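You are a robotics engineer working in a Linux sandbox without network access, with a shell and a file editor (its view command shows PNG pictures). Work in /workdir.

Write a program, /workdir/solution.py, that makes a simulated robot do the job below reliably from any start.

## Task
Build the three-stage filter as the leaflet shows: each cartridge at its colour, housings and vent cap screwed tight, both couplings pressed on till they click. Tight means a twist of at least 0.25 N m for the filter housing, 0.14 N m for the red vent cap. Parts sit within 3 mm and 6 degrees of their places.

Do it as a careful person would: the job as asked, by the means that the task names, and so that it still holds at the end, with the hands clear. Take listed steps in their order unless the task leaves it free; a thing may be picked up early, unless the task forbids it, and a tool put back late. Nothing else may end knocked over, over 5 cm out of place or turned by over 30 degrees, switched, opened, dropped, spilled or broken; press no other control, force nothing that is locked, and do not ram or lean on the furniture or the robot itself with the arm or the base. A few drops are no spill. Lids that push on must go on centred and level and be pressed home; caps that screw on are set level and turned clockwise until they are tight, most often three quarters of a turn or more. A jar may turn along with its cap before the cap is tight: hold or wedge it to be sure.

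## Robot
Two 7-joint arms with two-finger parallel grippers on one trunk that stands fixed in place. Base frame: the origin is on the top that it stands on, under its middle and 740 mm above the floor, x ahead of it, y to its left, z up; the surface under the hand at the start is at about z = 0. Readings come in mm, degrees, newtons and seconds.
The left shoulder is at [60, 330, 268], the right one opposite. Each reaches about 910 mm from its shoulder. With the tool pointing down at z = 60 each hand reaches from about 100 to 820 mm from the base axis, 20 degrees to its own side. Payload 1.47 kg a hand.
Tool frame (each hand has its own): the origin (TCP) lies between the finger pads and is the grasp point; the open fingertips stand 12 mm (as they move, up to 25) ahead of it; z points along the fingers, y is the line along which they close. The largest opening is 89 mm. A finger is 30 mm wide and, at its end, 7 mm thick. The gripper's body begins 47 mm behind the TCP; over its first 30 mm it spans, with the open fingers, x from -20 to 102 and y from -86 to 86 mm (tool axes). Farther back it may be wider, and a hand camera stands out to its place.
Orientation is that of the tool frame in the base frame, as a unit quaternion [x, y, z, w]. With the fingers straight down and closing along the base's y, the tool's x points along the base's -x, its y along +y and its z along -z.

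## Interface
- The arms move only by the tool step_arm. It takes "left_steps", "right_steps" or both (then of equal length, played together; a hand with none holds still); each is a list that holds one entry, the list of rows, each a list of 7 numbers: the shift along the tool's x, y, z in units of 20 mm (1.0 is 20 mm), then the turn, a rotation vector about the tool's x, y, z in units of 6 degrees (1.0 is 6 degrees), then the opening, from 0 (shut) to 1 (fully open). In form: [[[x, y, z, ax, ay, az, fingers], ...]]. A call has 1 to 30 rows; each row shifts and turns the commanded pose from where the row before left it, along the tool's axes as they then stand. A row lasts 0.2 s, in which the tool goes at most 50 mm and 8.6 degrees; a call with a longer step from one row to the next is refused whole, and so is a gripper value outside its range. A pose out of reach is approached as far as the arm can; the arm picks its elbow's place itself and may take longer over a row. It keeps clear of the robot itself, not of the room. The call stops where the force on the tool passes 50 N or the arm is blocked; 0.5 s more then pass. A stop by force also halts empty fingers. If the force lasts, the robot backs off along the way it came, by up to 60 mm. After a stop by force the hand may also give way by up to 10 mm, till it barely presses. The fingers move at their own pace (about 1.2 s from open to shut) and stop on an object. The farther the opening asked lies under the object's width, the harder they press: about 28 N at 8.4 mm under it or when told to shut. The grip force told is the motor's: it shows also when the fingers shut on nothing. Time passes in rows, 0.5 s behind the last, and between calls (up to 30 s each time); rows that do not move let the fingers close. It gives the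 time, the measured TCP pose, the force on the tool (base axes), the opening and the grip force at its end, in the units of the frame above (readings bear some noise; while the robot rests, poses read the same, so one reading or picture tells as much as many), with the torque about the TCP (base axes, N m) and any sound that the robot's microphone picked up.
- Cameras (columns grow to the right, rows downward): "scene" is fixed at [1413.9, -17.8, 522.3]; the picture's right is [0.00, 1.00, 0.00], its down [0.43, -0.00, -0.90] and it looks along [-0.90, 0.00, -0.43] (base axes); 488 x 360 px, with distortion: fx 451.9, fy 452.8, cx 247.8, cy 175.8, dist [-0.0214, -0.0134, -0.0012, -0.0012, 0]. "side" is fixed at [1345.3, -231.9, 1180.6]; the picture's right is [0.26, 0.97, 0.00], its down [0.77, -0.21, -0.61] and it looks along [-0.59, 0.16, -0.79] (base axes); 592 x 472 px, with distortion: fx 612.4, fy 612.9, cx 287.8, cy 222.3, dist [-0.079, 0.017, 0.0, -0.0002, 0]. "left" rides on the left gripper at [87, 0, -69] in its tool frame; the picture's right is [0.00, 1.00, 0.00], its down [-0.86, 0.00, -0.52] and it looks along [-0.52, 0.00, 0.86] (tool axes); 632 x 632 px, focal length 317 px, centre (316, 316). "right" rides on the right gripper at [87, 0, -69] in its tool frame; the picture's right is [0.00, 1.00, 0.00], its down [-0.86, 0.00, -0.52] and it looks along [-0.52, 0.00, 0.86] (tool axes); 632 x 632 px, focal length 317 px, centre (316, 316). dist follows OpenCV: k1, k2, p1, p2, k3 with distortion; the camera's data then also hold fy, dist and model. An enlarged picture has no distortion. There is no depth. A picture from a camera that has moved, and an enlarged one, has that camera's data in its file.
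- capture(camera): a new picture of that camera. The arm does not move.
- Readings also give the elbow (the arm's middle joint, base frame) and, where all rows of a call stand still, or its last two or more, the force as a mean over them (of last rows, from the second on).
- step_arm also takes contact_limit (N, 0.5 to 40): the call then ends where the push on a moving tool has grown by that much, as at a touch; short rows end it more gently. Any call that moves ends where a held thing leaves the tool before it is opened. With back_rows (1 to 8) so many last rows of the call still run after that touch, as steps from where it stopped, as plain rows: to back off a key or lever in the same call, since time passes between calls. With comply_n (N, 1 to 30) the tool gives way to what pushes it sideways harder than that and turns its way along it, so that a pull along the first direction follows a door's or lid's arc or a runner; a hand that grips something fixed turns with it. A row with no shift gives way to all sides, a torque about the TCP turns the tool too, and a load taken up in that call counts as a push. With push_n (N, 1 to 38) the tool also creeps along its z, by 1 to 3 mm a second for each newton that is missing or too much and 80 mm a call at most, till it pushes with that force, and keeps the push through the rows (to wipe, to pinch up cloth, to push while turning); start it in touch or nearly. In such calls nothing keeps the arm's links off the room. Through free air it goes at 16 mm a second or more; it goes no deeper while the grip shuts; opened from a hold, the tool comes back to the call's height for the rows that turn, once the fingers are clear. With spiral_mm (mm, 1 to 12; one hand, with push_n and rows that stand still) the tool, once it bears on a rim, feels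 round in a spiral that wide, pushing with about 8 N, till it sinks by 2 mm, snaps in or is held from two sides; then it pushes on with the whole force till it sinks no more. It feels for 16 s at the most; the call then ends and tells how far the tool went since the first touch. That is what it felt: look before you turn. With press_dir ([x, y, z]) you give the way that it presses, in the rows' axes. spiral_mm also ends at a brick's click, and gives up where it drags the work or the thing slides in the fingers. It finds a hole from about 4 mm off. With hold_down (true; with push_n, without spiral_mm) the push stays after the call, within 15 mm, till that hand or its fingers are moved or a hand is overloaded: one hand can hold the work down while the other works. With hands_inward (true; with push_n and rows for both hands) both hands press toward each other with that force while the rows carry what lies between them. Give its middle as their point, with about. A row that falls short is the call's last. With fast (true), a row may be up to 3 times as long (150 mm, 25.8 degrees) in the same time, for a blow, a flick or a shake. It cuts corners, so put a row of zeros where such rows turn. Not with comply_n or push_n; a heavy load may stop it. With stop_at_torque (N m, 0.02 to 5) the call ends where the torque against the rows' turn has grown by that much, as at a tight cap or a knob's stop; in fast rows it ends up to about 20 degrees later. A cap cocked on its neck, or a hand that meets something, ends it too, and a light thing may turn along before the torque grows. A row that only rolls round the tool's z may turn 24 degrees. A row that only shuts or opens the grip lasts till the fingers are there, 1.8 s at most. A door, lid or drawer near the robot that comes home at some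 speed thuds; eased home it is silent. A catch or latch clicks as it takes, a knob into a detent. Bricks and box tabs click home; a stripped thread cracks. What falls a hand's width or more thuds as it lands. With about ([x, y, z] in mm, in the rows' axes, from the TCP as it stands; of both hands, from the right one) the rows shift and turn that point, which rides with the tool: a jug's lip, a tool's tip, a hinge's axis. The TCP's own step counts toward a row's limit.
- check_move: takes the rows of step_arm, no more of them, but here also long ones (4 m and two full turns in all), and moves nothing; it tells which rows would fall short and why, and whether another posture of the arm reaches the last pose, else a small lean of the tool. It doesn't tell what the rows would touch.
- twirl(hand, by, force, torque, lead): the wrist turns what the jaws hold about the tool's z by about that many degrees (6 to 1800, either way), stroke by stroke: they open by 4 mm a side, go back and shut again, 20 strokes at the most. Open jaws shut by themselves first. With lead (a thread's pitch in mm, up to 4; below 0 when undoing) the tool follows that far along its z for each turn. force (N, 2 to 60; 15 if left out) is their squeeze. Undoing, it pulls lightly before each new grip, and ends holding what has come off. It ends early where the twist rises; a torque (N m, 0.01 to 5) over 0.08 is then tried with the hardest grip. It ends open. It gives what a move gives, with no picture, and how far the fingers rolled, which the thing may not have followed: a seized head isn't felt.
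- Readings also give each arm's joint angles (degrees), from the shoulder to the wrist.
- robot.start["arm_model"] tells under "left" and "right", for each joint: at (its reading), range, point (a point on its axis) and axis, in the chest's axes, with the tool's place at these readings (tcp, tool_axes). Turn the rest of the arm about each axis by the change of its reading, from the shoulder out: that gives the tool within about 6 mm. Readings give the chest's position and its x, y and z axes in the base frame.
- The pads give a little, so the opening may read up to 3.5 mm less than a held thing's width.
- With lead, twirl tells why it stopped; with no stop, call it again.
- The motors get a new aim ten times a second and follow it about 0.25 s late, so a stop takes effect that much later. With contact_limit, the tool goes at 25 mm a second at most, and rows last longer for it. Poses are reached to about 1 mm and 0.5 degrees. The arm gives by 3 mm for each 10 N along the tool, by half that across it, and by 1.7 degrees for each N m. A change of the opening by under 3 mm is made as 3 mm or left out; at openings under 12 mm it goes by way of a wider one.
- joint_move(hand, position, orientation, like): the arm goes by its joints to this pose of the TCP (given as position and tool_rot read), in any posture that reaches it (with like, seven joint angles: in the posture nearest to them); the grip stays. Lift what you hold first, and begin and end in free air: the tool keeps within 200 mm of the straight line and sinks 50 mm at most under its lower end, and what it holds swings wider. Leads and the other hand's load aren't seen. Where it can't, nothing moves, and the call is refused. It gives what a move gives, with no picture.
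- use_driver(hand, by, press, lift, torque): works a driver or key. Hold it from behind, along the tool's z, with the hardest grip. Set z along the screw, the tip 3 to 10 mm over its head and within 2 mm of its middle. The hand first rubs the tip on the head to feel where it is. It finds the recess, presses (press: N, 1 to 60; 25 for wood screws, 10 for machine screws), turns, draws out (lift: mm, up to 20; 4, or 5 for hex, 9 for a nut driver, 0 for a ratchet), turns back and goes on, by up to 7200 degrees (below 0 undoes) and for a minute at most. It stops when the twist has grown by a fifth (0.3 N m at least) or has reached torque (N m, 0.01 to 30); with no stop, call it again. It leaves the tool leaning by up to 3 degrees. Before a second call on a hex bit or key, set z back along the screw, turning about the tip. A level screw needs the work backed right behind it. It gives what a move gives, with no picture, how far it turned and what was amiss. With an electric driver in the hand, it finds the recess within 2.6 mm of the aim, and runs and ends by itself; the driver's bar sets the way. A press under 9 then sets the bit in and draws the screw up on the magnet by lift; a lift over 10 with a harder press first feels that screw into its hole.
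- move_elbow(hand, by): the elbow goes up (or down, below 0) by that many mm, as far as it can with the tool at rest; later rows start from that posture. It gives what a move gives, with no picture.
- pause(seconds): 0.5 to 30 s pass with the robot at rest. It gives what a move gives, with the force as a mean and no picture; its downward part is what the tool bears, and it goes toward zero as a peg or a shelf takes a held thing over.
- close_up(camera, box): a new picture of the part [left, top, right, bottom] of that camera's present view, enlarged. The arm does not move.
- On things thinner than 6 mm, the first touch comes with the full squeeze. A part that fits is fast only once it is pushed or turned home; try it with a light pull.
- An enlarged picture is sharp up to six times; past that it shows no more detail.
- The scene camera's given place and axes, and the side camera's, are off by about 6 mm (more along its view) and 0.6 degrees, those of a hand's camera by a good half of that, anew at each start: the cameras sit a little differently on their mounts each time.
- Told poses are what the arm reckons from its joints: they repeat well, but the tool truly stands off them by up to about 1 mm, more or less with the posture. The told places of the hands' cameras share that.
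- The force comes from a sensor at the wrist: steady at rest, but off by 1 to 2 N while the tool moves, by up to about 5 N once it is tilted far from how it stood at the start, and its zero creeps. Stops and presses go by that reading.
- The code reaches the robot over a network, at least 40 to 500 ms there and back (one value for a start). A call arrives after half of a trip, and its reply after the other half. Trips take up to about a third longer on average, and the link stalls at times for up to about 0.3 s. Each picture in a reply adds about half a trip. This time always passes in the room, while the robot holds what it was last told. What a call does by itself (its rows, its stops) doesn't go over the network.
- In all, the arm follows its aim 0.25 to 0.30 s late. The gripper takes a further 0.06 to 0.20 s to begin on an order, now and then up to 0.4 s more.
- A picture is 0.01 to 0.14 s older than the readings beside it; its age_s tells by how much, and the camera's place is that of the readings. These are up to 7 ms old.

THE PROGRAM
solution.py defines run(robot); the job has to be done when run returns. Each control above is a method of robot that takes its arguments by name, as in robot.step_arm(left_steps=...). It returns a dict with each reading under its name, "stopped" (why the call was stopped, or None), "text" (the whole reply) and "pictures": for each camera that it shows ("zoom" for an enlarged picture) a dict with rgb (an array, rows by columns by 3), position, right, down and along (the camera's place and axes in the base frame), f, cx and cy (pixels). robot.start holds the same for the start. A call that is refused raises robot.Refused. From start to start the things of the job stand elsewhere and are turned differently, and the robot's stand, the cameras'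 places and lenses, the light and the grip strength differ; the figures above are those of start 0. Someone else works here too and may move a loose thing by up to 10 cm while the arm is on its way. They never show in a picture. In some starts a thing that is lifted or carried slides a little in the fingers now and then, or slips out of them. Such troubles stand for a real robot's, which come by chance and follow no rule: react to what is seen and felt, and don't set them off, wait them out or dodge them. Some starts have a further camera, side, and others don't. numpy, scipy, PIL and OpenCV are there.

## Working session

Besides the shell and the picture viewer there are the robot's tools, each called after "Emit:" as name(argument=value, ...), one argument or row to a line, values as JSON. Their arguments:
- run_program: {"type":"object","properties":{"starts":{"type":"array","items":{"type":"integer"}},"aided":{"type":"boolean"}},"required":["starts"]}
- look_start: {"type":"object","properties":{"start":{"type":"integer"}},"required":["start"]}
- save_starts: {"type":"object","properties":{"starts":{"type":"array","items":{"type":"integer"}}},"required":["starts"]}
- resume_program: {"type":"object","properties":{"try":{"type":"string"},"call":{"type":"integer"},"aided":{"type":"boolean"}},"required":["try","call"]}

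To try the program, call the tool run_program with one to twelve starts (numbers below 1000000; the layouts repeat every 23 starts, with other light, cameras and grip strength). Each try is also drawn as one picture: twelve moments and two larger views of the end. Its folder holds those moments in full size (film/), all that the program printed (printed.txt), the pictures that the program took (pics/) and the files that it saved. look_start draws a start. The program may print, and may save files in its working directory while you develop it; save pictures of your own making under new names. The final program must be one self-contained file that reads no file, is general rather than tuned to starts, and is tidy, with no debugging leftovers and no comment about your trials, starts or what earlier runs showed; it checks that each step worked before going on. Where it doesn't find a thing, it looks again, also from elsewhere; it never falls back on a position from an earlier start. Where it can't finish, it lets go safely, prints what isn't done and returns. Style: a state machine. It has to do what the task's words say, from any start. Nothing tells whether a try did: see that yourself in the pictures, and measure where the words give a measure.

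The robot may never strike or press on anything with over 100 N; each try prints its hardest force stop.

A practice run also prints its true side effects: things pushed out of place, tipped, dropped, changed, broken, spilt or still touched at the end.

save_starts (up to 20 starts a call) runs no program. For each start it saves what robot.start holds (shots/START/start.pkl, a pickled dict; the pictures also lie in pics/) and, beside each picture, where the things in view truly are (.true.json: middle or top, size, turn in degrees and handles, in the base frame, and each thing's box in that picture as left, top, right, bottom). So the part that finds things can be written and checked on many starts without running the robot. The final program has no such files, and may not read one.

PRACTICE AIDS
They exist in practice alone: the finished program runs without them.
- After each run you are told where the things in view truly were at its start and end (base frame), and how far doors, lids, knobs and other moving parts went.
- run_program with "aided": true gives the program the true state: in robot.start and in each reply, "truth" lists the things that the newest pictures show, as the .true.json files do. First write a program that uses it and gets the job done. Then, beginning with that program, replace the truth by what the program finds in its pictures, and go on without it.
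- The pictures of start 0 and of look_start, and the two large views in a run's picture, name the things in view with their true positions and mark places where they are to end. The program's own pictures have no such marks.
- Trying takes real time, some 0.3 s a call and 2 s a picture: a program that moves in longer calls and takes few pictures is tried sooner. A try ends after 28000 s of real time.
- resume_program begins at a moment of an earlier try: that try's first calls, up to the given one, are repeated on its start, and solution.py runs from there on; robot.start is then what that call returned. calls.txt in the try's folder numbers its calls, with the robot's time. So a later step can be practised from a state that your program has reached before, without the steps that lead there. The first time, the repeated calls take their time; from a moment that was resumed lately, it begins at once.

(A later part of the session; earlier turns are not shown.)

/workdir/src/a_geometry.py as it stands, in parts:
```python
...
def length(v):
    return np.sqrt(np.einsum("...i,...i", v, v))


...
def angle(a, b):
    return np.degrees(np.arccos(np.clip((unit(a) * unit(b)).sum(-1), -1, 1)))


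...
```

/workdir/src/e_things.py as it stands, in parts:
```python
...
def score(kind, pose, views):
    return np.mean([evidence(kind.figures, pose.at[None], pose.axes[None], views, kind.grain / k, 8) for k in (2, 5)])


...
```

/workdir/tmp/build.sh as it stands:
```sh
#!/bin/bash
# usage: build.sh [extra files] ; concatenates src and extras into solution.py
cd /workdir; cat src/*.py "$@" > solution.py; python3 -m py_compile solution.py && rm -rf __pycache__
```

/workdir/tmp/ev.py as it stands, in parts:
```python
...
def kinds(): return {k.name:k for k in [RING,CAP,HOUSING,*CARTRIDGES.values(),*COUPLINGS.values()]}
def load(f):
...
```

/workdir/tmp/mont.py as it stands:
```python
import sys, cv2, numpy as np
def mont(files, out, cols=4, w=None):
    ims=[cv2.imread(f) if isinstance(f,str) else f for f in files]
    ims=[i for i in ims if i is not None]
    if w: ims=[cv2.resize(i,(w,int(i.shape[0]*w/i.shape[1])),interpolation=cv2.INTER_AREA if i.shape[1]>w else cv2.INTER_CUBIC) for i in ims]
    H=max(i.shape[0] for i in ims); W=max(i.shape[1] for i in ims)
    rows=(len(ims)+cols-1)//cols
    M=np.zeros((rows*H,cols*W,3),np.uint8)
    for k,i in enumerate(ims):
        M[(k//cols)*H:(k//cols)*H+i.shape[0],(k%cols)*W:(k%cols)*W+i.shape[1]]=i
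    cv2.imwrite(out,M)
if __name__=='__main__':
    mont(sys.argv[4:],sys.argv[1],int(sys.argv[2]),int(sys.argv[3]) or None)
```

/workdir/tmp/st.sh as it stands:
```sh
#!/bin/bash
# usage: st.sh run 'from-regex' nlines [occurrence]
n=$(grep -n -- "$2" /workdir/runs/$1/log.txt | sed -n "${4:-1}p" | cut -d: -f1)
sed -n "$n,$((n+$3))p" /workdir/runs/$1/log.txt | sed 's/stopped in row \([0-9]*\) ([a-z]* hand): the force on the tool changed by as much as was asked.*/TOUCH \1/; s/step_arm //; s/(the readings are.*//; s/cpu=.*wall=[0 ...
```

Emit:
run_program(
  starts=[31,34,37,38,42],
  aided=true,
)

```text
start 31: the program ran to its end; ended at 422 s after 203 calls; force stops 0; side effects: none; picture: runs/044_start31/film.png
truly, at the start (base frame, mm): red seal ring middle [84.0, -197.0, 21.0], turned -41.0 degrees; white sediment cartridge middle [44.0, 132.0, 42.0], turned -12.0 degrees; red seal ring middle [148.0, -254.0, 21.0], turned -41.0 degrees; black carbon cartridge middle [84.0, -45.0, 42.0], turned 65.0 degrees; red seal ring middle [212.0, -310.0, 21.0], turned -41.0 degrees; orange ceramic cartridge middle [-39.0, -78.0, 42.0], turned -85.0 degrees; filter housing middle [604.0, -293.0, 29.0], turned 72.0 degrees; filter housing middle [548.0, -419.0, 29.0], turned -62.0 degrees; filter housing middle [431.0, -496.0, 29.0], turned -119.0 degrees; blue hose coupling middle [114.0, 46.0, 13.0], turned -129.0 degrees; green hose coupling middle [130.0, 162.0, 13.0], turned -20.0 degrees; red vent cap middle [354.0, -323.0, 10.0], turned -78.0 degrees; filter leaflet middle [449.0, -4.0, 133.0], turned -55.0 degrees
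truly, at the end (base frame, mm): red seal ring middle [95.0, -210.0, 21.0], turned -41.0 degrees; white sediment cartridge middle [44.0, 132.0, 42.0], turned -12.0 degrees; red seal ring middle [160.0, -265.0, 21.0], turned -41.0 degrees; black carbon cartridge middle [84.0, -45.0, 42.0], turned 65.0 degrees; red seal ring middle [233.0, -328.0, 19.0], turned -41.0 degrees; orange ceramic cartridge middle [-39.0, -78.0, 42.0], turned -85.0 degrees; filter housing middle [604.0, -293.0, 29.0], turned 72.0 degrees; filter housing middle [548.0, -419.0, 29.0], turned -62.0 degrees; filter housing middle [431.0, -496.0, 29.0], turned -119.0 degrees; blue hose coupling middle [114.0, 46.0, 13.0], turned -129.0 degrees; green hose coupling middle [130.0, 162.0, 13.0], turned -20.0 degrees; red vent cap middle [436.0, -281.0, 56.0], turned -150.0 degrees
tip_ring: the left hand was stopped: out of reach
tip_ring: the left hand was stopped: out of reach
fetch_ring: the fingers didn't get the seal ring
fetch_ring: the fingers didn't get the seal ring
fetch_ring: the fingers didn't get the seal ring
not done: the seal ring at (-90.0, 0.0) on the manifold
not done: the seal ring at (0.0, 0.0) on the manifold
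not done: the seal ring at (90.0, 0.0) on the manifold
not done: the white cartridge at (-90.0, 0.0) on the manifold
not done: the black cartridge at (0.0, 0.0) on the manifold
not done: the orange cartridge at (90.0, 0.0) on the manifold
not done: the housing at (-90.0, 0.0) on the manifold
not done: the housing at (0.0, 0.0) on the manifold
not done: the housing at (90.0, 0.0) on the manifold
not done: the blue coupling at (-200.0, -12.0) on the manifold
not done: the green coupling at (200.0, -12.0) on the manifold

start 34: the program ran to its end; ended at 2338 s after 1015 calls; force stops 0; side effects: none; picture: runs/044_start34/film.png
truly, at the start (base frame, mm): red seal ring middle [366.0, -100.0, 21.0], turned -15.0 degrees; white sediment cartridge middle [77.0, -168.0, 42.0], turned 14.0 degrees; red seal ring middle [448.0, -123.0, 21.0], turned -15.0 degrees; black carbon cartridge middle [226.0, -52.0, 42.0], turned 143.0 degrees; red seal ring middle [530.0, -146.0, 21.0], turned -15.0 degrees; orange ceramic cartridge middle [187.0, 126.0, 42.0], turned 125.0 degrees; filter housing middle [880.0, -25.0, 29.0], turned 114.0 degrees; filter housing middle [798.0, -168.0, 29.0], turned 122.0 degrees; filter housing middle [756.0, -29.0, 29.0], turned -16.0 degrees; blue hose coupling middle [180.0, 36.0, 13.0], turned -136.0 degrees; green hose coupling middle [148.0, -19.0, 24.0], turned 8.0 degrees; red vent cap middle [624.0, -145.0, 10.0], turned 34.0 degrees; filter leaflet middle [416.0, 319.0, 133.0], turned 5.0 degrees; seal board middle [448.0, -123.0, 11.0], turned -15.0 degrees
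truly, at the end (base frame, mm): red seal ring middle [540.0, 41.0, 37.0], turned 156.0 degrees; white sediment cartridge middle [361.0, 40.0, 93.0], turned -16.0 degrees; red seal ring middle [450.0, 40.0, 37.0], turned -16.0 degrees; black carbon cartridge middle [450.0, 40.0, 93.0], turned 144.0 degrees; red seal ring middle [360.0, 39.0, 37.0], turned 161.0 degrees; orange ceramic cartridge middle [541.0, 40.0, 93.0], turned 153.0 degrees; filter housing middle [540.0, 40.0, 96.0], turned 29.0 degrees; filter housing middle [450.0, 40.0, 96.0], turned -83.0 degrees; filter housing middle [360.0, 40.0, 96.0], turned -98.0 degrees; blue hose coupling middle [302.0, -18.0, 13.0], turned -105.0 degrees; green hose coupling middle [590.0, 15.0, 47.0], turned 109.0 degrees; red vent cap middle [607.0, 60.0, 56.0], turned 11.0 degrees
fetch: the fingers didn't get the vent cap
fetch_ring: the ring doesn't lean on its peg
set_on_seat: the blue coupling doesn't go onto its seat
set_on_seat: the blue coupling doesn't go onto its seat
set_on_seat: the blue coupling doesn't go onto its seat
press_coupling: the right hand was stopped: stopped in row 10 (right hand): the force on the tool changed by as much as was asked; the commanded pose now lies on the row's line, as far along as the tool got
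check: the green coupling isn't on its seat
not done: the blue coupling at (-200.0, -12.0) on the manifold
not done: the green coupling at (200.0, -12.0) on the manifold

start 37: the program ran to its end; ended at 2387 s after 1065 calls; force stops 0; side effects: none; picture: runs/044_start37/film.png
truly, at the start (base frame, mm): red seal ring middle [141.0, -198.0, 21.0], turned -40.0 degrees; white sediment cartridge middle [319.0, 109.0, 42.0], turned 29.0 degrees; red seal ring middle [206.0, -253.0, 21.0], turned -40.0 degrees; black carbon cartridge middle [81.0, -89.0, 42.0], turned 101.0 degrees; red seal ring middle [271.0, -307.0, 21.0], turned -40.0 degrees; orange ceramic cartridge middle [97.0, -6.0, 42.0], turned -88.0 degrees; filter housing middle [699.0, -375.0, 29.0], turned -177.0 degrees; filter housing middle [616.0, -497.0, 29.0], turned -133.0 degrees; filter housing middle [464.0, -439.0, 29.0], turned 40.0 degrees; blue hose coupling middle [231.0, 67.0, 13.0], turned 167.0 degrees; green hose coupling middle [90.0, 134.0, 13.0], turned 98.0 degrees; red vent cap middle [234.0, -448.0, 10.0], turned 47.0 degrees; filter leaflet middle [589.0, -54.0, 133.0], turned -40.0 degrees; seal board middle [206.0, -253.0, 11.0], turned -40.0 degrees
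truly, at the end (base frame, mm): red seal ring middle [410.0, -213.0, 37.0], turned -25.0 degrees; white sediment cartridge middle [283.0, -85.0, 93.0], turned 30.0 degrees; red seal ring middle [347.0, -149.0, 37.0], turned -176.0 degrees; black carbon cartridge middle [346.0, -149.0, 93.0], turned -98.0 degrees; red seal ring middle [283.0, -85.0, 37.0], turned 62.0 degrees; orange ceramic cartridge middle [410.0, -212.0, 93.0], turned 2.0 degrees; filter housing middle [346.0, -148.0, 96.0], turned 3.0 degrees; filter housing middle [283.0, -85.0, 96.0], turned -34.0 degrees; filter housing middle [410.0, -212.0, 96.0], turned -79.0 degrees; blue hose coupling middle [305.0, 141.0, 12.0], turned 90.0 degrees; green hose coupling middle [90.0, 134.0, 13.0], turned 98.0 degrees; red vent cap middle [472.0, -245.0, 56.0], turned -10.0 degrees
set_on_seat: the blue coupling doesn't go onto its seat
set_on_seat: the blue coupling doesn't go onto its seat
set_on_seat: the blue coupling doesn't go onto its seat
set_on_seat: the blue coupling doesn't go onto its seat
set_on_seat: the blue coupling doesn't go onto its seat
not done: the blue coupling at (-200.0, -12.0) on the manifold
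not done: the green coupling at (200.0, -12.0) on the manifold

start 38: the program ran to its end; ended at 366 s after 203 calls; force stops 0; side effects: none; picture: runs/044_start38/film.png
truly, at the start (base frame, mm): red seal ring middle [234.0, 364.0, 21.0], turned -129.0 degrees; white sediment cartridge middle [509.0, 470.0, 42.0], turned 140.0 degrees; red seal ring middle [180.0, 298.0, 21.0], turned -129.0 degrees; black carbon cartridge middle [318.0, 468.0, 42.0], turned -7.0 degrees; red seal ring middle [127.0, 232.0, 21.0], turned -129.0 degrees; orange ceramic cartridge middle [408.0, 376.0, 42.0], turned -155.0 degrees; filter housing middle [153.0, -94.0, 57.0], turned -132.0 degrees; filter housing middle [-92.0, 146.0, 29.0], turned -119.0 degrees; filter housing middle [65.0, 95.0, 29.0], turned -30.0 degrees; blue hose coupling middle [442.0, 433.0, 13.0], turned 55.0 degrees; green hose coupling middle [574.0, 433.0, 24.0], turned -101.0 degrees; red vent cap middle [130.0, 130.0, 10.0], turned -23.0 degrees; filter leaflet middle [430.0, 28.0, 133.0], turned -144.0 degrees; seal board middle [180.0, 298.0, 11.0], turned -129.0 degrees
truly, at the end (base frame, mm): red seal ring middle [234.0, 364.0, 21.0], turned -129.0 degrees; white sediment cartridge middle [509.0, 470.0, 42.0], turned 140.0 degrees; red seal ring middle [180.0, 298.0, 21.0], turned -129.0 degrees; black carbon cartridge middle [318.0, 468.0, 42.0], turned -7.0 degrees; red seal ring middle [127.0, 232.0, 21.0], turned -129.0 degrees; orange ceramic cartridge middle [408.0, 376.0, 42.0], turned -155.0 degrees; filter housing middle [153.0, -94.0, 57.0], turned -132.0 degrees; filter housing middle [-92.0, 146.0, 29.0], turned -119.0 degrees; filter housing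 middle [65.0, 95.0, 29.0], turned -30.0 degrees; blue hose coupling middle [442.0, 433.0, 13.0], turned 55.0 degrees; green hose coupling middle [574.0, 433.0, 24.0], turned -101.0 degrees; red vent cap middle [179.0, 23.0, 56.0], turned -168.0 degrees; seal board middle [180.0, 298.0, 11.0], turned -129.0 degrees; filter leaflet middle [430.0, 28.0, 133.0], turned -144.0 degrees
tip_ring: joint_move was refused: it found no way there; nothing moved
tip_ring: the right hand was stopped: out of reach
tip_ring: joint_move was refused: it found no way there; nothing moved
tip_ring: joint_move was refused: it found no way there; nothing moved
tip_ring: joint_move was refused: it found no way there; nothing moved
withdraw: joint_move was refused: it found no way there; nothing moved
withdraw: joint_move was refused: it found no way there; nothing moved
withdraw: joint_move was refused: it found no way there; nothing moved
not done: the seal ring at (-90.0, 0.0) on the manifold
not done: the seal ring at (0.0, 0.0) on the manifold
not done: the seal ring at (90.0, 0.0) on the manifold
not done: the white cartridge at (-90.0, 0.0) on the manifold
not done: the black cartridge at (0.0, 0.0) on the manifold
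not done: the orange cartridge at (90.0, 0.0) on the manifold
not done: the housing at (-90.0, 0.0) on the manifold
not done: the housing at (0.0, 0.0) on the manifold
not done: the housing at (90.0, 0.0) on the manifold
not done: the blue coupling at (-200.0, -12.0) on the manifold
not done: the green coupling at (200.0, -12.0) on the manifold

start 42: the program ran to its end; ended at 2440 s after 1101 calls; force stops 0; side effects: none; picture: runs/044_start42/film.png
truly, at the start (base frame, mm): red seal ring middle [245.0, -189.0, 21.0], turned -44.0 degrees; white sediment cartridge middle [106.0, 162.0, 42.0], turned 151.0 degrees; red seal ring middle [306.0, -248.0, 21.0], turned -44.0 degrees; black carbon cartridge middle [101.0, -187.0, 42.0], turned -87.0 degrees; red seal ring middle [368.0, -306.0, 21.0], turned -44.0 degrees; orange ceramic cartridge middle [141.0, -17.0, 42.0], turned 119.0 degrees; filter housing middle [672.0, -436.0, 29.0], turned 89.0 degrees; filter housing middle [550.0, -524.0, 29.0], turned -110.0 degrees; filter housing middle [406.0, -494.0, 29.0], turned -107.0 degrees; blue hose coupling middle [158.0, 104.0, 13.0], turned 102.0 degrees; green hose coupling middle [243.0, 56.0, 13.0], turned 143.0 degrees; red vent cap middle [359.0, -422.0, 10.0], turned 120.0 degrees; filter leaflet middle [565.0, 31.0, 133.0], turned -46.0 degrees; seal board middle [306.0, -248.0, 11.0], turned -44.0 degrees
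truly, at the end (base frame, mm): red seal ring middle [410.0, -212.0, 37.0], turned 104.0 degrees; white sediment cartridge middle [283.0, -85.0, 93.0], turned 101.0 degrees; red seal ring middle [346.0, -149.0, 37.0], turned -13.0 degrees; black carbon cartridge middle [347.0, -149.0, 93.0], turned -112.0 degrees; red seal ring middle [283.0, -84.0, 37.0], turned -179.0 degrees; orange ceramic cartridge middle [411.0, -212.0, 93.0], turned 75.0 degrees; filter housing middle [347.0, -148.0, 96.0], turned -34.0 degrees; filter housing middle [283.0, -85.0, 96.0], turned 103.0 degrees; filter housing middle [410.0, -212.0, 96.0], turned -61.0 degrees; blue hose coupling middle [197.0, -15.0, 63.0], turned 15.0 degrees; green hose coupling middle [482.0, -315.0, 68.0], turned -95.0 degrees; red vent cap middle [472.0, -245.0, 56.0], turned 109.0 degrees
set_on_seat: the vent cap doesn't go onto its seat
fetch_ring: the ring doesn't lean on its peg
fetch_ring: the ring doesn't lean on its peg
fetch_ring: the ring doesn't lean on its peg
fetch_ring: the left hand was stopped: stopped in row 8 (left hand): the held thing left the tool; the commanded pose is now the measured one
fetch_ring: the seal ring is gone
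fetch: joint_move was refused: it found no way there; nothing moved
set_on_seat: the right arm was stopped: stopped (right hand): the held thing left the tool; the commanded pose is now the measured one
set_on_seat: the right hand was stopped: stopped in row 7 (right hand): the force on the tool changed by as much as was asked; the commanded pose now lies on the row's line, as far along as the tool got
press_coupling: the right hand was stopped: stopped in row 11 (right hand): the force on the tool changed by as much as was asked; the commanded pose now lies on the row's line, as far along as the tool got
press_coupling: the right hand was stopped: stopped in row 11 (right hand): the force on the tool changed by as much as was asked; the commanded pose now lies on the row's line, as far along as the tool got
press_coupling: the right hand was stopped: stopped in row 11 (right hand): the force on the tool changed by as much as was asked; the commanded pose now lies on the row's line, as far along as the tool got
press_coupling: the right hand was stopped: stopped in row 11 (right hand): the force on the tool changed by as much as was asked; the commanded pose now lies on the row's line, as far along as the tool got
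press_coupling: the right hand was stopped: stopped in row 11 (right hand): the force on the tool changed by as much as was asked; the commanded pose now lies on the row's line, as far along as the tool got
not done: the green coupling at (200.0, -12.0) on the manifold
```

```bash
cd /workdir; python3 tmp/dg.py 044
```

```text
044_start31 t=422 cpu=30 wall=456 veR0 {'survey': 1, 'screw_tight': 1}  END
     @116 tip_ring: the left hand was stopped: out of reach
     008_fetch_ring seal ri err [-6.7  6.9  2.3]
     @165 fetch_ring: the fingers didn't get the seal ring
     009_fetch_ring seal ri sc 0.28 err [-7.   6.4  2.3]
     010_fetch_ring seal ri err [-6.5  5.8  2.3]
044_start34 t=2337 cpu=87 wall=2080 veR30 veR15 whL0 blL0 orL0 hoR90 hoR45 hoR105* hoL45 blL70 blL50 blR50 grR0 {'survey': 1, 'press_ring': 1, 'screw_tight': 4, 'press_coupling': 2, 'roll_closer': 1, 'put_back': 3}  END
     @76 fetch: the fingers didn't get the vent cap
     #144 tip_ring F11
     @146 fetch_ring: the ring doesn't lean on its peg
     @307 joints off 13
     033_set_on_seat white c slide 0.27>0.30 [0.  2.6 1.6] 0.0 err [-0.1  3.1  1.1]
     10 touches white cartridge
     045_set_on_seat housing err [ 1.7  1.6 -0.5]
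     052_set_aside housing slide 0.42>0.47 [-1.9  0.   0. ] 0.0
     060_set_on_seat blue co slide 0.10>0.32 [1.9 1.9 3.8] 15.3 tilt 15.4 vs 1
     @690 set_on_seat: the blue coupling doesn't go onto its seat
     15 touches blue coupling
     061_set_aside blue co tilt 90.1 vs 105
     064_set_on_seat blue co sc 0.12 slide 0.07>0.12 [-0.  -0.   5.8] 0.0 err [-0.4 -0.8  4.8]
     065_set_aside blue co sc 0.13 err [ 4.6 -1.1  0.3]
     068_set_on_seat blue co slide 0.10>0.24 [-1.3  0.3  7.9] 0.0 err [-0.9  1.6  5.2]
     @957 press_coupling: the right hand was stopped: stopped in row 10 (right hand): the for
     072_check green c sc 0.19 err [59.9 13.3 15.5] tilt 0.0 vs 90
     073_check green c sc 0.16 err [59.9 13.3 15.5] tilt 0.0 vs 90
     @998 check: the green coupling isn't on its seat
044_start37 t=2386 cpu=76 wall=2214 veR15 whL0 blL0 orL0 hoR45 hoR45 hoR45 blR70 blR50 blR50 blR50 blR50 {'survey': 1, 'press_ring': 2, 'screw_tight': 4, 'put_back': 5}  END
     4 touches vent cap
     3 touches black cartridge
     @584 joints off 19
     054_set_on_seat blue co slide 0.13>0.32 [ 1.8 -3.1  0.6] 11.1 err [ 0.5 -3.8 -0.9] tilt 10.8 vs 0
     @623 set_on_seat: the blue coupling doesn't go onto its seat
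     15 touches blue coupling
     055_set_aside blue co err [ 0.4 -0.6 -3.9] tilt 90.2 vs 101
     @686 joints off 14
     058_set_on_seat blue co slide 0.19>0.24 [0. 0. 6.] 0.0 err [-1.4 -0.   4.8]
     059_set_aside blue co sc 0.14 slide 0.09>0.14 [-5.1  0.  -1.1] 2.7 err [-10.6   0.4  -0.6]
     062_set_on_seat blue co slide 0.12>0.18 [0.  0.  5.5] 0.0 err [-0.7  0.4  4.3]
     063_set_aside blue co sc 0.10 slide 0.08>0.10 [-9.8 -0.   0. ] 0.0 err [-14.8  -0.5  -0.1]
     066_set_on_seat blue co slide 0.18>0.20 [0.  0.  4.2] 0.0 err [-1.   0.   3.3]
     067_set_aside blue co slide 0.09>0.15 [-1.4  0.  -2.1] 3.6 err [-5.2 -0.4 -0.9]
     070_set_on_seat blue co slide 0.12>0.22 [-0.3  0.3  5.6] 0.0 err [-1.3  0.3  4.3]
     071_set_aside blue co sc 0.11 err [-5.  -0.3  0.5]
044_start38 t=365 cpu=33 wall=394 veR0 {'survey': 1, 'screw_tight': 1, 'refused': 28}  END
     missing ['green coupling']
     5 touches vent cap
     @145 tip_ring: joint_move was refused: it found no way there; nothing moved
     @150 tip_ring: the right hand was stopped: out of reach
     @171 withdraw: joint_move was refused: it found no way there; nothing moved
044_start42 t=2440 cpu=95 wall=2239 veR0 veR0 whR0 whR0 blL0 orL0 hoR60 hoR45 hoR60 hoR60 blR70 blL50 grL90* grR50 {'survey': 2, 'press_ring': 2, 'screw_tight': 4, 'press_coupling': 6, 'put_back': 2, 'refused': 5}  END
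     003_set_on_seat vent ca slide 0.22>0.49 [-0.   0.   3.9] 0.0
     @93 set_on_seat: the vent cap doesn't go onto its seat
     15 touches vent cap
     004_set_aside vent ca slide 0.51>0.74 [-0.  -0.  -2.2] 0.0
     12 touches vent cap
     #250 tip_ring F9
     @252 fetch_ring: the ring doesn't lean on its peg
     @351 fetch_ring: the left hand was stopped: stopped in row 8 (left hand): the held t
     022_fetch_ring seal ri sc -0.01 err [ 14.7 -12.4  63.1]
     @364 fetch_ring: the seal ring is gone
     @433 joints off 19
     037_inspect white c sc 0.26
     038_inspect white c sc 0.27
     @529 joints off 16
     @558 fetch: joint_move was refused: it found no way there; nothing moved
     045_fetch white c sc 0.27
     2 touches white cartridge
     5 touches black cartridge
     5 touches orange cartridge
     @783 joints off 56
     @783 set_on_seat: the right arm was stopped: stopped (right hand): the held thing lef
     071_set_on_seat blue co slide 0.19>0.37 [ 0.1 -0.3  4.4] 17.5 err [ 0.3 -1.   4.8] tilt 17.4 vs 0
     @913 set_on_seat: the right hand was stopped: stopped in row 7 (right hand): the forc
     072_set_aside blue co err [ 0.1 -7.6 -1.4] tilt 90.0 vs 108
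     075_set_on_seat blue co sc 0.10 slide 0.04>0.10 [0.5 0.3 0.5] 1.1
     3 touches blue coupling
     077_set_aside green c slide 0.52>0.72 [ 1.7 -1.7 -0.4] 0.0
     @1036 joints off 14
     080_set_on_seat green c slide 0.12>0.30 [-1.4  5.2 -7.5] 0.0 err [ 0.5  3.  -9.2]
     @1061 press_coupling: the right hand was stopped: stopped in row 11 (right hand): the for
```

```bash
cd /workdir && python3 tmp/mont.py tmp/m.png 3 520 runs/044_start34/d_060_*.jpg runs/044_start34/d_064_*.jpg runs/044_start34/d_068_*.jpg runs/044_start37/d_054_*.jpg runs/044_start37/d_058_*.jpg runs/044_start42/d_080_*.jpg; cat tmp/ev.py
```

```text
import os; os.environ['OMP_NUM_THREADS']='1'
import glob,pickle,sys,re
src=''.join(open(f).read() for f in sorted(glob.glob('/workdir/src/*.py')))
exec(compile(src,'sol','exec'))
np.set_printoptions(precision=1,suppress=True,linewidth=200)
def kinds(): return {k.name:k for k in [RING,CAP,HOUSING,*CARTRIDGES.values(),*COUPLINGS.values()]}
def load(f):
    name,p0,p,vs,errors=pickle.load(open(f,'rb'))
    views=[]
    for pic,b,depths,truth in vs:
        v=View(pic,b,[]); v.depths=depths; v.rgb=pic['rgb']; views.append(v)
    T=[x for x in truth or [] if all(w in x['name'] for w in name.split())]
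    p=Pose(*p)
    x=min(T,key=lambda x:length(p.at-x['centre'])) if T else None
    return name,Pose(*p0),p,views,errors,x
def draw(v,figs,pose,name=''):
    im=np.ascontiguousarray(v.rgb[...,::-1])
    for f in figs:
        _,px,n,sc,ex,seen=trace(f,pose.at[None],pose.axes[None],v,16)
        for p in px[0][seen[0]]: cv2.circle(im,tuple((p*16).astype(int)),20,(0,255,255),-1,cv2.LINE_AA,4)
    cv2.putText(im,name,(5,20),0,.6,(0,255,255),2); return im
```

View /workdir/tmp/m.png

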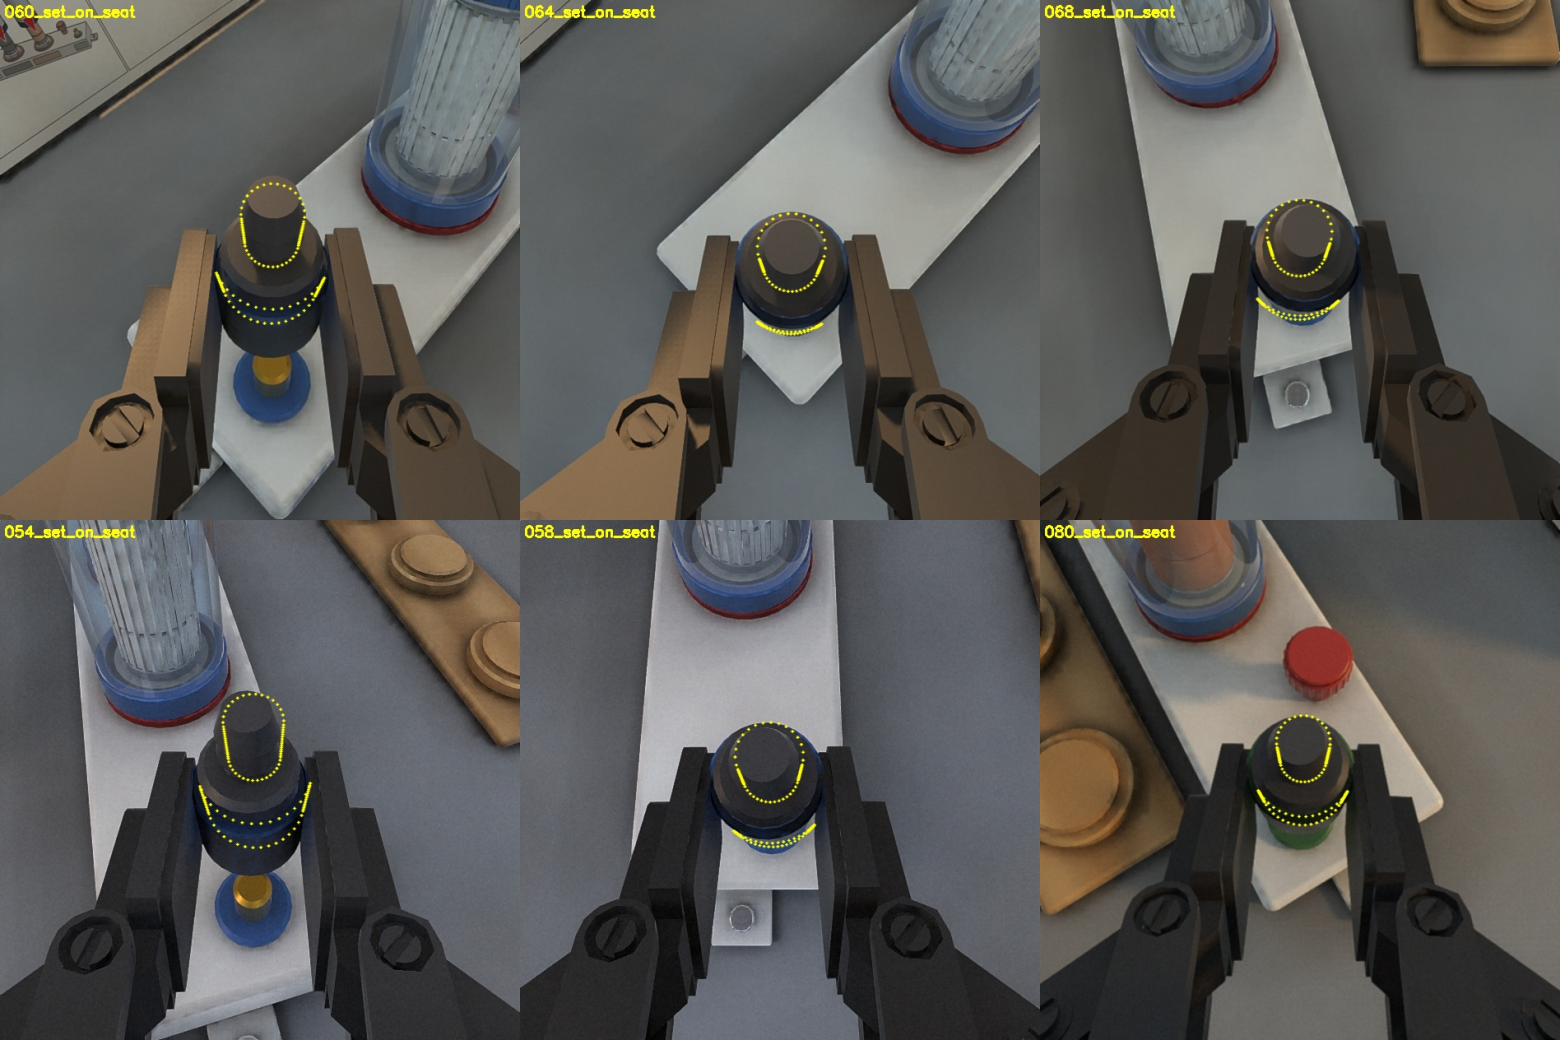

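```bash
cd /workdir && cat > tmp/sl.py <<'EOF'
import sys; sys.path.insert(0,'tmp')
from ev import *
K=kinds()
for f in sorted(glob.glob('runs/0[34]*/m_*_set_[oa]*.pkl')):
    try: name,p0,p,views,errors,x=load(f)
    except Exception as e: print(f,e); continue
    if x is None: continue
    d=np.array(x['centre'])-p0.at
    t0=angle(p0.axes[:,2],UP)
    if length(d)>2.3 or abs(t0-x['tilt'])>2.5 or length(p.at-p0.at)>0:
        print(f[5:-4],name[:8],'true-prior',d,'tilt',round(t0),x['tilt'],'est',p.at-p0.at,'sc %.2f %.2f'%(score(K[name],p0,views),score(K[name],p,views)))
print(len(glob.glob('runs/0[34]*/m_*_set_[oa]*.pkl')))
EOF
python3 tmp/sl.py
```

```text
runs/032_start23/m_003_set_on_seat.pkl operands could not be broadcast together with shapes (3,) (0,) 
036_start23/m_003_set_on_seat vent cap true-prior [0.5 0.1 0.2] tilt 0 0 est [-1.6 -0.6 -1.9] sc 0.59 0.62
036_start24/m_003_set_on_seat vent cap true-prior [ 0.4 -0.1  0. ] tilt 0 0 est [-0.1 -1.5 -1.3] sc 0.66 0.66
039_start23/m_003_set_on_seat vent cap true-prior [ 0.4  0.1 -0. ] tilt 0 0 est [-1.1 -0.1 -1.1] sc 0.58 0.60
039_start23/m_027_set_on_seat black ca true-prior [ 0.6  0.1 -0.5] tilt 0 0 est [ 0.3 -3.  -3.6] sc 0.46 0.46
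039_start23/m_030_set_on_seat orange c true-prior [ 1.   0.1 -0. ] tilt 0 1 est [ 0.1 -2.2 -3.2] sc 0.39 0.39
039_start24/m_003_set_on_seat vent cap true-prior [ 1.  -0.5  0.1] tilt 0 0 est [ 0.3 -0.7 -0.6] sc 0.68 0.67
039_start24/m_024_set_on_seat white ca true-prior [ 0.9  0.1 -0.4] tilt 0 0 est [0.5 2.4 3.4] sc 0.38 0.39
039_start24/m_027_set_on_seat black ca true-prior [-0.2  0.1 -6.9] tilt 0 1 est [-0.  -1.2 -9.2] sc 0.33 0.55
039_start24/m_030_set_on_seat orange c true-prior [-0.  -0.1 -0.3] tilt 0 0 est [ 0.  -1.1 -2.1] sc 0.40 0.39
039_start24/m_037_set_on_seat housing true-prior [ 0.4 -0.3  1.1] tilt 0 2 est [2.  0.2 0.3] sc 0.43 0.57
039_start24/m_040_set_on_seat housing true-prior [ 0.3 -0.3  1.2] tilt 0 179 est [-0.4  1.   0.3] sc 0.54 0.55
039_start24/m_041_set_aside housing true-prior [ 0.6 -1.2  0.9] tilt 90 90 est [-1.1 -1.7  0.7] sc 0.50 0.58
039_start24/m_044_set_on_seat housing true-prior [-0.2 -0.7  1.2] tilt 0 180 est [-0.2 -0.7  1.2] sc 0.78 0.74
039_start24/m_045_set_aside housing true-prior [ 0.3 -1.1 -0.6] tilt 90 90 est [-2.1 -1.1 -0.3] sc 0.65 0.64
039_start24/m_048_set_on_seat housing true-prior [ 0.3 -0.8  0.8] tilt 0 180 est [-0.6 -0.4  0.6] sc 0.57 0.81
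039_start24/m_049_set_aside housing true-prior [ 0.7 -1.8 -4.3] tilt 90 90 est [-1.3 -1.9 -2.1] sc 0.30 0.69
039_start24/m_052_set_on_seat housing true-prior [-0.8 -0.4  1.2] tilt 0 179 est [-0.3 -0.4  0.8] sc 0.65 0.81
039_start24/m_053_set_aside housing true-prior [-0.1 -1.4 -0.3] tilt 90 90 est [-1.8 -1.7 -0.8] sc 0.55 0.63
039_start24/m_056_set_on_seat housing true-prior [-0.2 -0.   0.1] tilt 0 0 est [-0.3  0.1 -0.2] sc 0.69 0.78
039_start25/m_003_set_on_seat vent cap true-prior [ 0.2 -0.9 -0.6] tilt 0 0 est [ 0.3 -1.4 -1. ] sc 0.69 0.71
039_start27/m_003_set_on_seat vent cap true-prior [-0.2  1.   0.1] tilt 0 0 est [-0.6  1.5 -1.1] sc 0.55 0.63
040_start23/m_046_set_on_seat housing true-prior [-2.5  0.7  0.8] tilt 0 0 est [0.  0.  2.3] sc 0.31 0.35
040_start23/m_057_set_on_seat blue cou true-prior [ 0.1 -1.4  2.4] tilt 0 0 est [-0.8  0.5  0. ] sc 0.18 0.29
040_start25/m_029_set_on_seat white ca true-prior [ 1.2  0.3 -0. ] tilt 0 0 est [ 1.4 -0.8  0.8] sc 0.34 0.45
040_start25/m_055_set_on_seat blue cou true-prior [1.2 1.1 2. ] tilt 0 1 est [ 0.  -0.   3.6] sc 0.17 0.18
040_start28/m_053_set_on_seat blue cou true-prior [0.7 0.5 2.2] tilt 0 1 est [ 0.  -0.   3.1] sc 0.13 0.18
040_start29/m_041_set_on_seat housing true-prior [-0.3  1.4  1.2] tilt 0 0 est [0.  0.  1.4] sc 0.33 0.39
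040_start29/m_047_set_aside housing true-prior [-1.4  0.2 -0.4] tilt 90 90 est [-0.   0.9  0. ] sc 0.35 0.43
044_start34/m_033_set_on_seat white ca true-prior [ 0.1 -0.5  0.5] tilt 0 0 est [0.  2.6 1.6] sc 0.27 0.30
044_start34/m_045_set_on_seat housing true-prior [-1.7 -1.6  0.5] tilt 0 0 est [0. 0. 0.] sc 0.38 0.38
044_start34/m_052_set_aside housing true-prior [-1.1 -0.4 -0.9] tilt 90 90 est [-1.9  0.   0. ] sc 0.42 0.47
044_start34/m_060_set_on_seat blue cou true-prior [1.  1.3 1.2] tilt 0 1 est [1.9 1.9 3.8] sc 0.10 0.32
044_start34/m_061_set_aside blue cou true-prior [1.6 1.5 2.8] tilt 90 105 est [0. 0. 0.] sc 0.29 0.29
044_start34/m_064_set_on_seat blue cou true-prior [0.4 0.8 1. ] tilt 0 0 est [-0.  -0.   5.8] sc 0.07 0.12
044_start34/m_065_set_aside blue cou true-prior [-4.6  1.1 -0.3] tilt 90 91 est [0. 0. 0.] sc 0.13 0.13
044_start34/m_068_set_on_seat blue cou true-prior [-0.4 -1.3  2.7] tilt 0 0 est [-1.3  0.3  7.9] sc 0.10 0.24
044_start37/m_043_set_on_seat housing true-prior [0.9 0.6 2.6] tilt 0 0 est [0. 0. 0.] sc 0.69 0.69
044_start37/m_054_set_on_seat blue cou true-prior [1.3 0.7 1.6] tilt 0 0 est [ 1.8 -3.1  0.6] sc 0.13 0.32
044_start37/m_055_set_aside blue cou true-prior [-0.4  0.6  3.9] tilt 90 101 est [0. 0. 0.] sc 0.33 0.33
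044_start37/m_058_set_on_seat blue cou true-prior [1.4 0.  1.2] tilt 0 1 est [0. 0. 6.] sc 0.19 0.24
044_start37/m_059_set_aside blue cou true-prior [ 5.4 -0.4 -0.5] tilt 90 90 est [-5.1  0.  -1.1] sc 0.09 0.14
044_start37/m_062_set_on_seat blue cou true-prior [ 0.7 -0.4  1.2] tilt 0 0 est [0.  0.  5.5] sc 0.12 0.18
044_start37/m_063_set_aside blue cou true-prior [5.1 0.5 0.1] tilt 90 90 est [-9.8 -0.   0. ] sc 0.08 0.10
044_start37/m_066_set_on_seat blue cou true-prior [ 1.  -0.   0.9] tilt 0 0 est [0.  0.  4.2] sc 0.18 0.20
044_start37/m_067_set_aside blue cou true-prior [ 3.8  0.4 -1.2] tilt 90 90 est [-1.4  0.  -2.1] sc 0.09 0.15
044_start37/m_070_set_on_seat blue cou true-prior [1.  0.  1.3] tilt 0 1 est [-0.3  0.3  5.6] sc 0.12 0.22
044_start37/m_071_set_aside blue cou true-prior [ 5.   0.3 -0.5] tilt 90 90 est [0. 0. 0.] sc 0.11 0.11
044_start42/m_003_set_on_seat vent cap true-prior [1.  1.9 2. ] tilt 0 0 est [-0.   0.   3.9] sc 0.22 0.49
044_start42/m_004_set_aside vent cap true-prior [ 0.2  0.2 -1.8] tilt 0 1 est [-0.  -0.  -2.2] sc 0.51 0.74
044_start42/m_058_set_on_seat housing true-prior [-0.5  0.4  2.3] tilt 0 0 est [0. 0. 0.] sc 0.71 0.71
044_start42/m_066_set_on_seat housing true-prior [-1.3  1.2  2.2] tilt 0 0 est [0. 0. 0.] sc 0.67 0.67
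044_start42/m_071_set_on_seat blue cou true-prior [-0.2  0.7 -0.4] tilt 0 0 est [ 0.1 -0.3  4.4] sc 0.19 0.37
044_start42/m_072_set_aside blue cou true-prior [-0.1  7.6  1.4] tilt 90 108 est [0. 0. 0.] sc 0.27 0.27
044_start42/m_075_set_on_seat blue cou true-prior [ 1.  -1.  -0.4] tilt 0 1 est [0.5 0.3 0.5] sc 0.04 0.10
044_start42/m_077_set_aside green co true-prior [ 0.9 -0.7  0.4] tilt 90 90 est [ 1.7 -1.7 -0.4] sc 0.52 0.72
044_start42/m_080_set_on_seat green co true-prior [-1.9  2.2  1.7] tilt 0 2 est [-1.4  5.2 -7.5] sc 0.12 0.30
117
```

```bash
cd /workdir && tmp/st.sh 044_start31 '^tip_ring' 62; echo; tmp/st.sh 044_start38 '^tip_ring' 40
```

```text
tip_ring call 116 t=273  seal ring
    #117 joint_move right [-26. -16.  -2. 108.  25.  78. -45.] [ 489. -450.  421.]
    #118 joint_move right [-20. -25.   0.  65.   0.  90.   0.] [ 363. -440.  768.]
    #119 joint_move left [ 98. -31.  -6.  61. -13.  92.  -8.] [131.  82. 817.]
    #120 joint_move left [ 84.   2.  -2.  65.  -9.  80. -31.] [ 172. -202.  604.]
    #121 joint_move left [ 70.  34.   1.  69.  -5.  69. -54.] [ 288. -300.  244.]
    #122 joint_move left [ 77.  43.   0.  71.  -0.  66. -55.] [ 212. -310.  132.]
    #123 left [ 211.6 -310.6  131.8] F [-0.1  0.1 -0.1] o 66.0  
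  005_tip_ring seal ring ok=True sc=0.87 at [ 211.5 -310.    21.3] tilt 0.0 moved [-0.4  0.2  0. ] 0.0 err [-0.5 -0.   0.3] ttilt 0
    #126 left [ 211.7 -310.5  131.6] F [-0.1  0.1 -0.1] o 66.0  
    #127 left [ 211.7 -310.2   47.5] F [ 0.   0.3 -0.5] o 66.0  
    #128 left [ 211.8 -311.4   48.6] F [-0.2  0.3 -0.1] o 66.0  
    #129 left [ 211.9 -310.8   36.9] F [-0.1  0.3 -0.1] o 66.0  
    #130 left [ 211.9 -310.8   37.1] F [-0.1  0.2  0. ] o 58.4  
    #131 left [ 215.5 -314.1   41.4] F [-0.4  0.1 -0.3] o 58.4  
    #132 left [ 222.6 -320.1   38.3] F [-0.4  0.4 -0.1] o 58.4  
    #133 left [ 222.6 -321.2   37.7] F [-0.5  0.5 -0.4] o 64.4  
    #134 left [ 222.1 -319.1  124.7] F [-0.4  0.5 -0.2] o 64.4  OUT
SETBACK the left hand was stopped: out of reach
recover call 134 t=303  seal ring
    #135 left [ 222.1 -319.   124.6] F [-0.4  0.3 -0.4] o 74.4  
    #136 left [ 221.8 -317.2  133.9] F [-0.1  0.1 -0.3] o 74.4  OUT
choose call 136 t=306  
tip_ring call 136 t=306  seal ring
    #137 joint_move right [ 10. -25.  -0.  65.  -0.  90.   0.] [ 378. -274.  768.]
    #138 joint_move right [ 40. -25.   0.  65.   0.  90.   0.] [ 307. -123.  768.]
    #139 joint_move left [ 77.  43.   0.  71.  -0.  66. -55.] [ 211. -310.  132.]
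    #140 left [ 212.  -309.9  132.1] F [ 0.1  0.4 -0.3] o 66.4  
  006_tip_ring seal ring ok=True sc=0.55 at [ 218.7 -317.8   21.3] tilt 0.0 moved [ 7.2 -7.8  0. ] 0.0 err [-1.3  0.2  2.3] ttilt 18
    #143 left [ 218.9 -317.9  131.4] F [-0.3  0.3 -0.4] o 66.4  
    #144 left [ 218.9 -318.5   48. ] F [ 0.2  0.  -0.4] o 66.4  
    #145 left [ 219.  -318.3   37.6] F [0.  0.6 1.8] o 66.4  
    #146 left [ 218.4 -319.5   40.6] F [-0.5  0.5  5. ] o 52.0  
    #147 left [ 222.9 -322.1   43.1] F [0.  0.  3.1] o 51.6  
    #148 left [ 229.5 -326.5   41.6] F [-1.6  1.   6. ] o 52.4  
    #149 left [ 229.5 -326.4   42.1] F [-0.3  0.4 -0.4] o 63.6  
    #150 left [ 229.5 -326.4   41.9] F [-0.5  0.3 -0.3] o 63.6  OUT
SETBACK the left hand was stopped: out of reach
recover call 150 t=327  seal ring
    #151 left [ 229.5 -326.3   41.8] F [-0.4  0.3 -0.4] o 73.6  
    #152 left [ 228.5 -325.5   74.8] F [-0.5  0.1 -0.8] o 73.6  OUT
choose call 152 t=330  
tip_ring call 152 t=330  seal ring
    #153 joint_move right [ 80. -25.   0.  65.   0.  90.   0.] [116. -12. 768.]
    #154 joint_move left [ 75.  45.   1.  67.  -1.  68. -55.] [ 219. -318.  132.]
    #155 left [ 219.1 -317.8  131.8] F [-0.1  0.2 -0.2] o 65.6  
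  007_tip_ring seal ring ok=True sc=0.57 at [ 227.4 -324.6   21.3] tilt 0.0 moved [ 8.8 -6.7  0. ] 0.0 err [-1.6  0.4  2.3] ttilt 17
    #158 left [ 227.6 -325.1  131.9] F [-0.2  0.5 -0.6] o 65.6  
    #159 left [ 228.  -325.4   48.4] F [-0.1  0.4 -0.2] o 65.6  
    #160 left [ 227.8 -325.3   37.8] F [ 0.2 -0.1  2.6] o 65.6  
    #161 left [ 227.5 -326.7   40.4] F [-0.6  0.5  5. ] o 52.0  
    #162 left [ 222.3 -322.5   44.5] F [-1.4  1.3  5.4] o 52.4  
    #163 left [ 216.4 -315.1   37.6] F [-0.6  1.   1.7] o 52.0  
    #164 left [ 216.1 -315.    36.4] F [ 0.   0.1 -0.2] o 63.6  
    #165 left [ 217.1 -315.   132.6] F [ 0.1  0.5 -0.4] o 63.6  
fetch_ring call 165 t=352  seal ring
    #166 joint_move right [ 60. -25.   0.  65.   0.  90.   0.] [221. -51. 768.]
    #167 joint_move left [ 76.  50.  -1.  57.   1.  73. -57.] [ 236. -332.  142.]
    #168 left [ 235.7 -331.8  142.1] F [-0.2  0.4 -0.3] o 23.6  
  008_fetch_ring seal ring ok=True sc=0.30 at [ 225.3 -321.1   21.3] tilt 19.4 moved [ 6.1 -3.9 -0. ] 4.9 err [-6.7  6.9  2.3] ttilt 17
    #171 left [ 241.6 -335.7  142.2] F [-0.3  0.4 -0.2] o 23.6  
    #172 left [ 241.8 -336.1   63.7] F [-0.1  0.4 -0.4] o 23.6  
    #173 left [ 242.2 -336.1   49. ] F [-0.2  0.2 -0.2] o 23.6  

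tip_ring call 145 t=322  seal ring
  REFUSED joint_move right [ 82.   23.4   1.2 102.4  -0.6  54.2   3. ] [127.5 229.5 131.7] L [96.8, -24.8, 1.2, 64.8, 1.8, 90.3, -1.0] R [46.4, -3.9, 9.9, 129.1, 22.7, 70
    #146 joint_move right [ 64.  10.   6. 116.  11.  62.  24.] [188. 122. 161.]
  REFUSED joint_move right [ 82.   23.4   1.2 102.4  -0.6  54.2   3. ] [127.5 229.5 131.7] L [96.7, -24.8, 1.3, 64.8, 1.7, 90.3, -1.0] R [61.2, 9.7, 8.7, 115.8, 10.5, 62.
    #147 joint_move right [ 72.  17.   5. 109.   5.  58.  14.] [164. 176. 147.]
  REFUSED joint_move right [ 82.   23.4   1.2 102.4  -0.6  54.2   3. ] [127.5 229.5 131.7] L [96.7, -24.8, 1.2, 64.7, 1.8, 90.3, -1.0] R [69.4, 16.7, 7.3, 108.9, 4.4, 58.
    #148 joint_move right [ 76.  20.   4. 106.   2.  56.   9.] [148. 203. 140.]
  REFUSED joint_move right [ 82.   23.4   1.2 102.4  -0.6  54.2   3. ] [127.5 229.5 131.7] L [96.8, -24.8, 1.2, 64.8, 1.8, 90.3, -1.0] R [74.5, 20.1, 5.7, 105.5, 1.1, 56.
SETBACK joint_move was refused: it found no way there; nothing moved
recover call 148 t=326  seal ring
    #149 right [147.5 202.3 140. ] F [-0.5  0.2  0.2] o 88.8  
    #150 right [147.4 202.7 234.6] F [-0.3  0.3 -0.1] o 88.8  
choose call 150 t=332  
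tip_ring call 150 t=332  seal ring
    #151 joint_move left [100. -25.   0.  65.   0.  90.   0.] [  4.  12. 768.]
    #152 joint_move right [76. 17.  5. 87. -3. 83. 65.] [156. 194. 268.]
    #153 joint_move right [79. 26.  2. 94. -7. 77. 79.] [164. 173. 146.]
    #154 joint_move right [ 82.  23.   1. 102.  -1.  54.  93.] [128. 229. 132.]
    #155 right [127.6 229.5 131.9] F [-0.2  0.1 -0.2] o 65.9  
  005_tip_ring seal ring ok=True sc=0.87 at [126.6 231.4  21.3] tilt 0.0 moved [-0.9  1.9  0. ] 0.0 err [-0.4 -0.6  0.3] ttilt 0
    #158 right [127.6 230.8 131.9] F [-0.2  0.1  0.1] o 65.9  
    #159 right [126.9 231.2  68.8] F [-0.4 -0.1  0.2] o 65.9  OUT
SETBACK the right hand was stopped: out of reach
recover call 159 t=344  seal ring
    #160 right [126.9 231.2  68.9] F [-0.4 -0.1  0.1] o 76.0  
    #161 right [127.1 231.2 132.2] F [-0.3  0.4 -0.2] o 76.0  OUT
choose call 161 t=349  
tip_ring call 161 t=349  seal ring
  REFUSED joint_move right [ 82.5  23.7   0.9 101.9  -0.4  54.3  93. ] [126.6 231.4 131.7] L [96.7, -24.8, 1.2, 64.8, 1.8, 90.3, -1.0] R [80.6, 23.6, 2.9, 102.0, -1.3, 54
  REFUSED joint_move right [ 81.5  23.7   1.9 102.   -0.9  54.3  93.2] [126.9 231.5 132.2] L [96.7, -24.8, 1.2, 64.8, 1.8, 90.3, -1.0] R [80.6, 23.6, 2.9, 102.0, -1.3, 54
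    #162 joint_move right [ 81.  24.   2. 102.  -1.  54.  93.] [127. 231. 132.]
  REFUSED joint_move right [ 81.5  23.7   1.9 102.   -0.9  54.3  93.2] [126.9 231.5 132.2] L [96.7, -24.8, 1.2, 64.8, 1.8, 90.3, -1.0] R [80.6, 23.6, 2.9, 102.0, -1.3, 54
    #163 joint_move right [ 81.  24.   2. 102.  -1.  54.  93.] [127. 231. 132.]
  REFUSED joint_move right [ 81.5  23.7   1.9 102.   -0.9  54.3  93.2] [126.9 231.5 132.2] L [96.7, -24.8, 1.2, 64.8, 1.8, 90.3, -1.0] R [80.6, 23.6, 2.9, 102.0, -1.3, 54
SETBACK joint_move was refused: it found no way there; nothing moved
recover call 163 t=351  seal ring
    #164 right [127.1 231.1 132.8] F [-0.4  0.4 -0.1] o 86.1  
    #165 right [126.8 231.1 136.8] F [-0.2  0.2  0. ] o 86.1  OUT
choose call 165 t=354  
tip_ring call 165 t=354  seal ring
  REFUSED joint_move right [ 82.5  23.7   0.9 101.9  -0.4  54.3  93. ] [126.6 231.4 131.7] L [96.7, -24.8, 1.2, 64.8, 1.8, 90.3, -1.0] R [80.6, 23.3, 2.9, 101.8, -1.3, 55
```

```bash
cd /workdir && cat > tmp/z_exp.py <<'EOF'

def run(robot):
    np.set_printoptions(precision=1,suppress=True,linewidth=200)
    r=robot.step_arm(right_steps=[[[0,0,1,0,0,0,0.74]]*4])
    print(r['text'][:900])
    r=robot.check_move(right_steps=[[[0,0,0.5,0,0,0,0.74]]*2+[[0,0,-3,0,0,0,0.74]]*3])
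    print(r['text'], [k for k in r])
    r=robot.check_move(right_steps=[[[1,0,0,0,0,0,0.74],[-1,1,0,0,0,0,.74],[0,-2,0,0,0,0,.74],[-1,1,0,0,0,0,.74]]])
    print(r['text'])
EOF
tmp/build.sh tmp/z_exp.py
```

```text
(no output)
```

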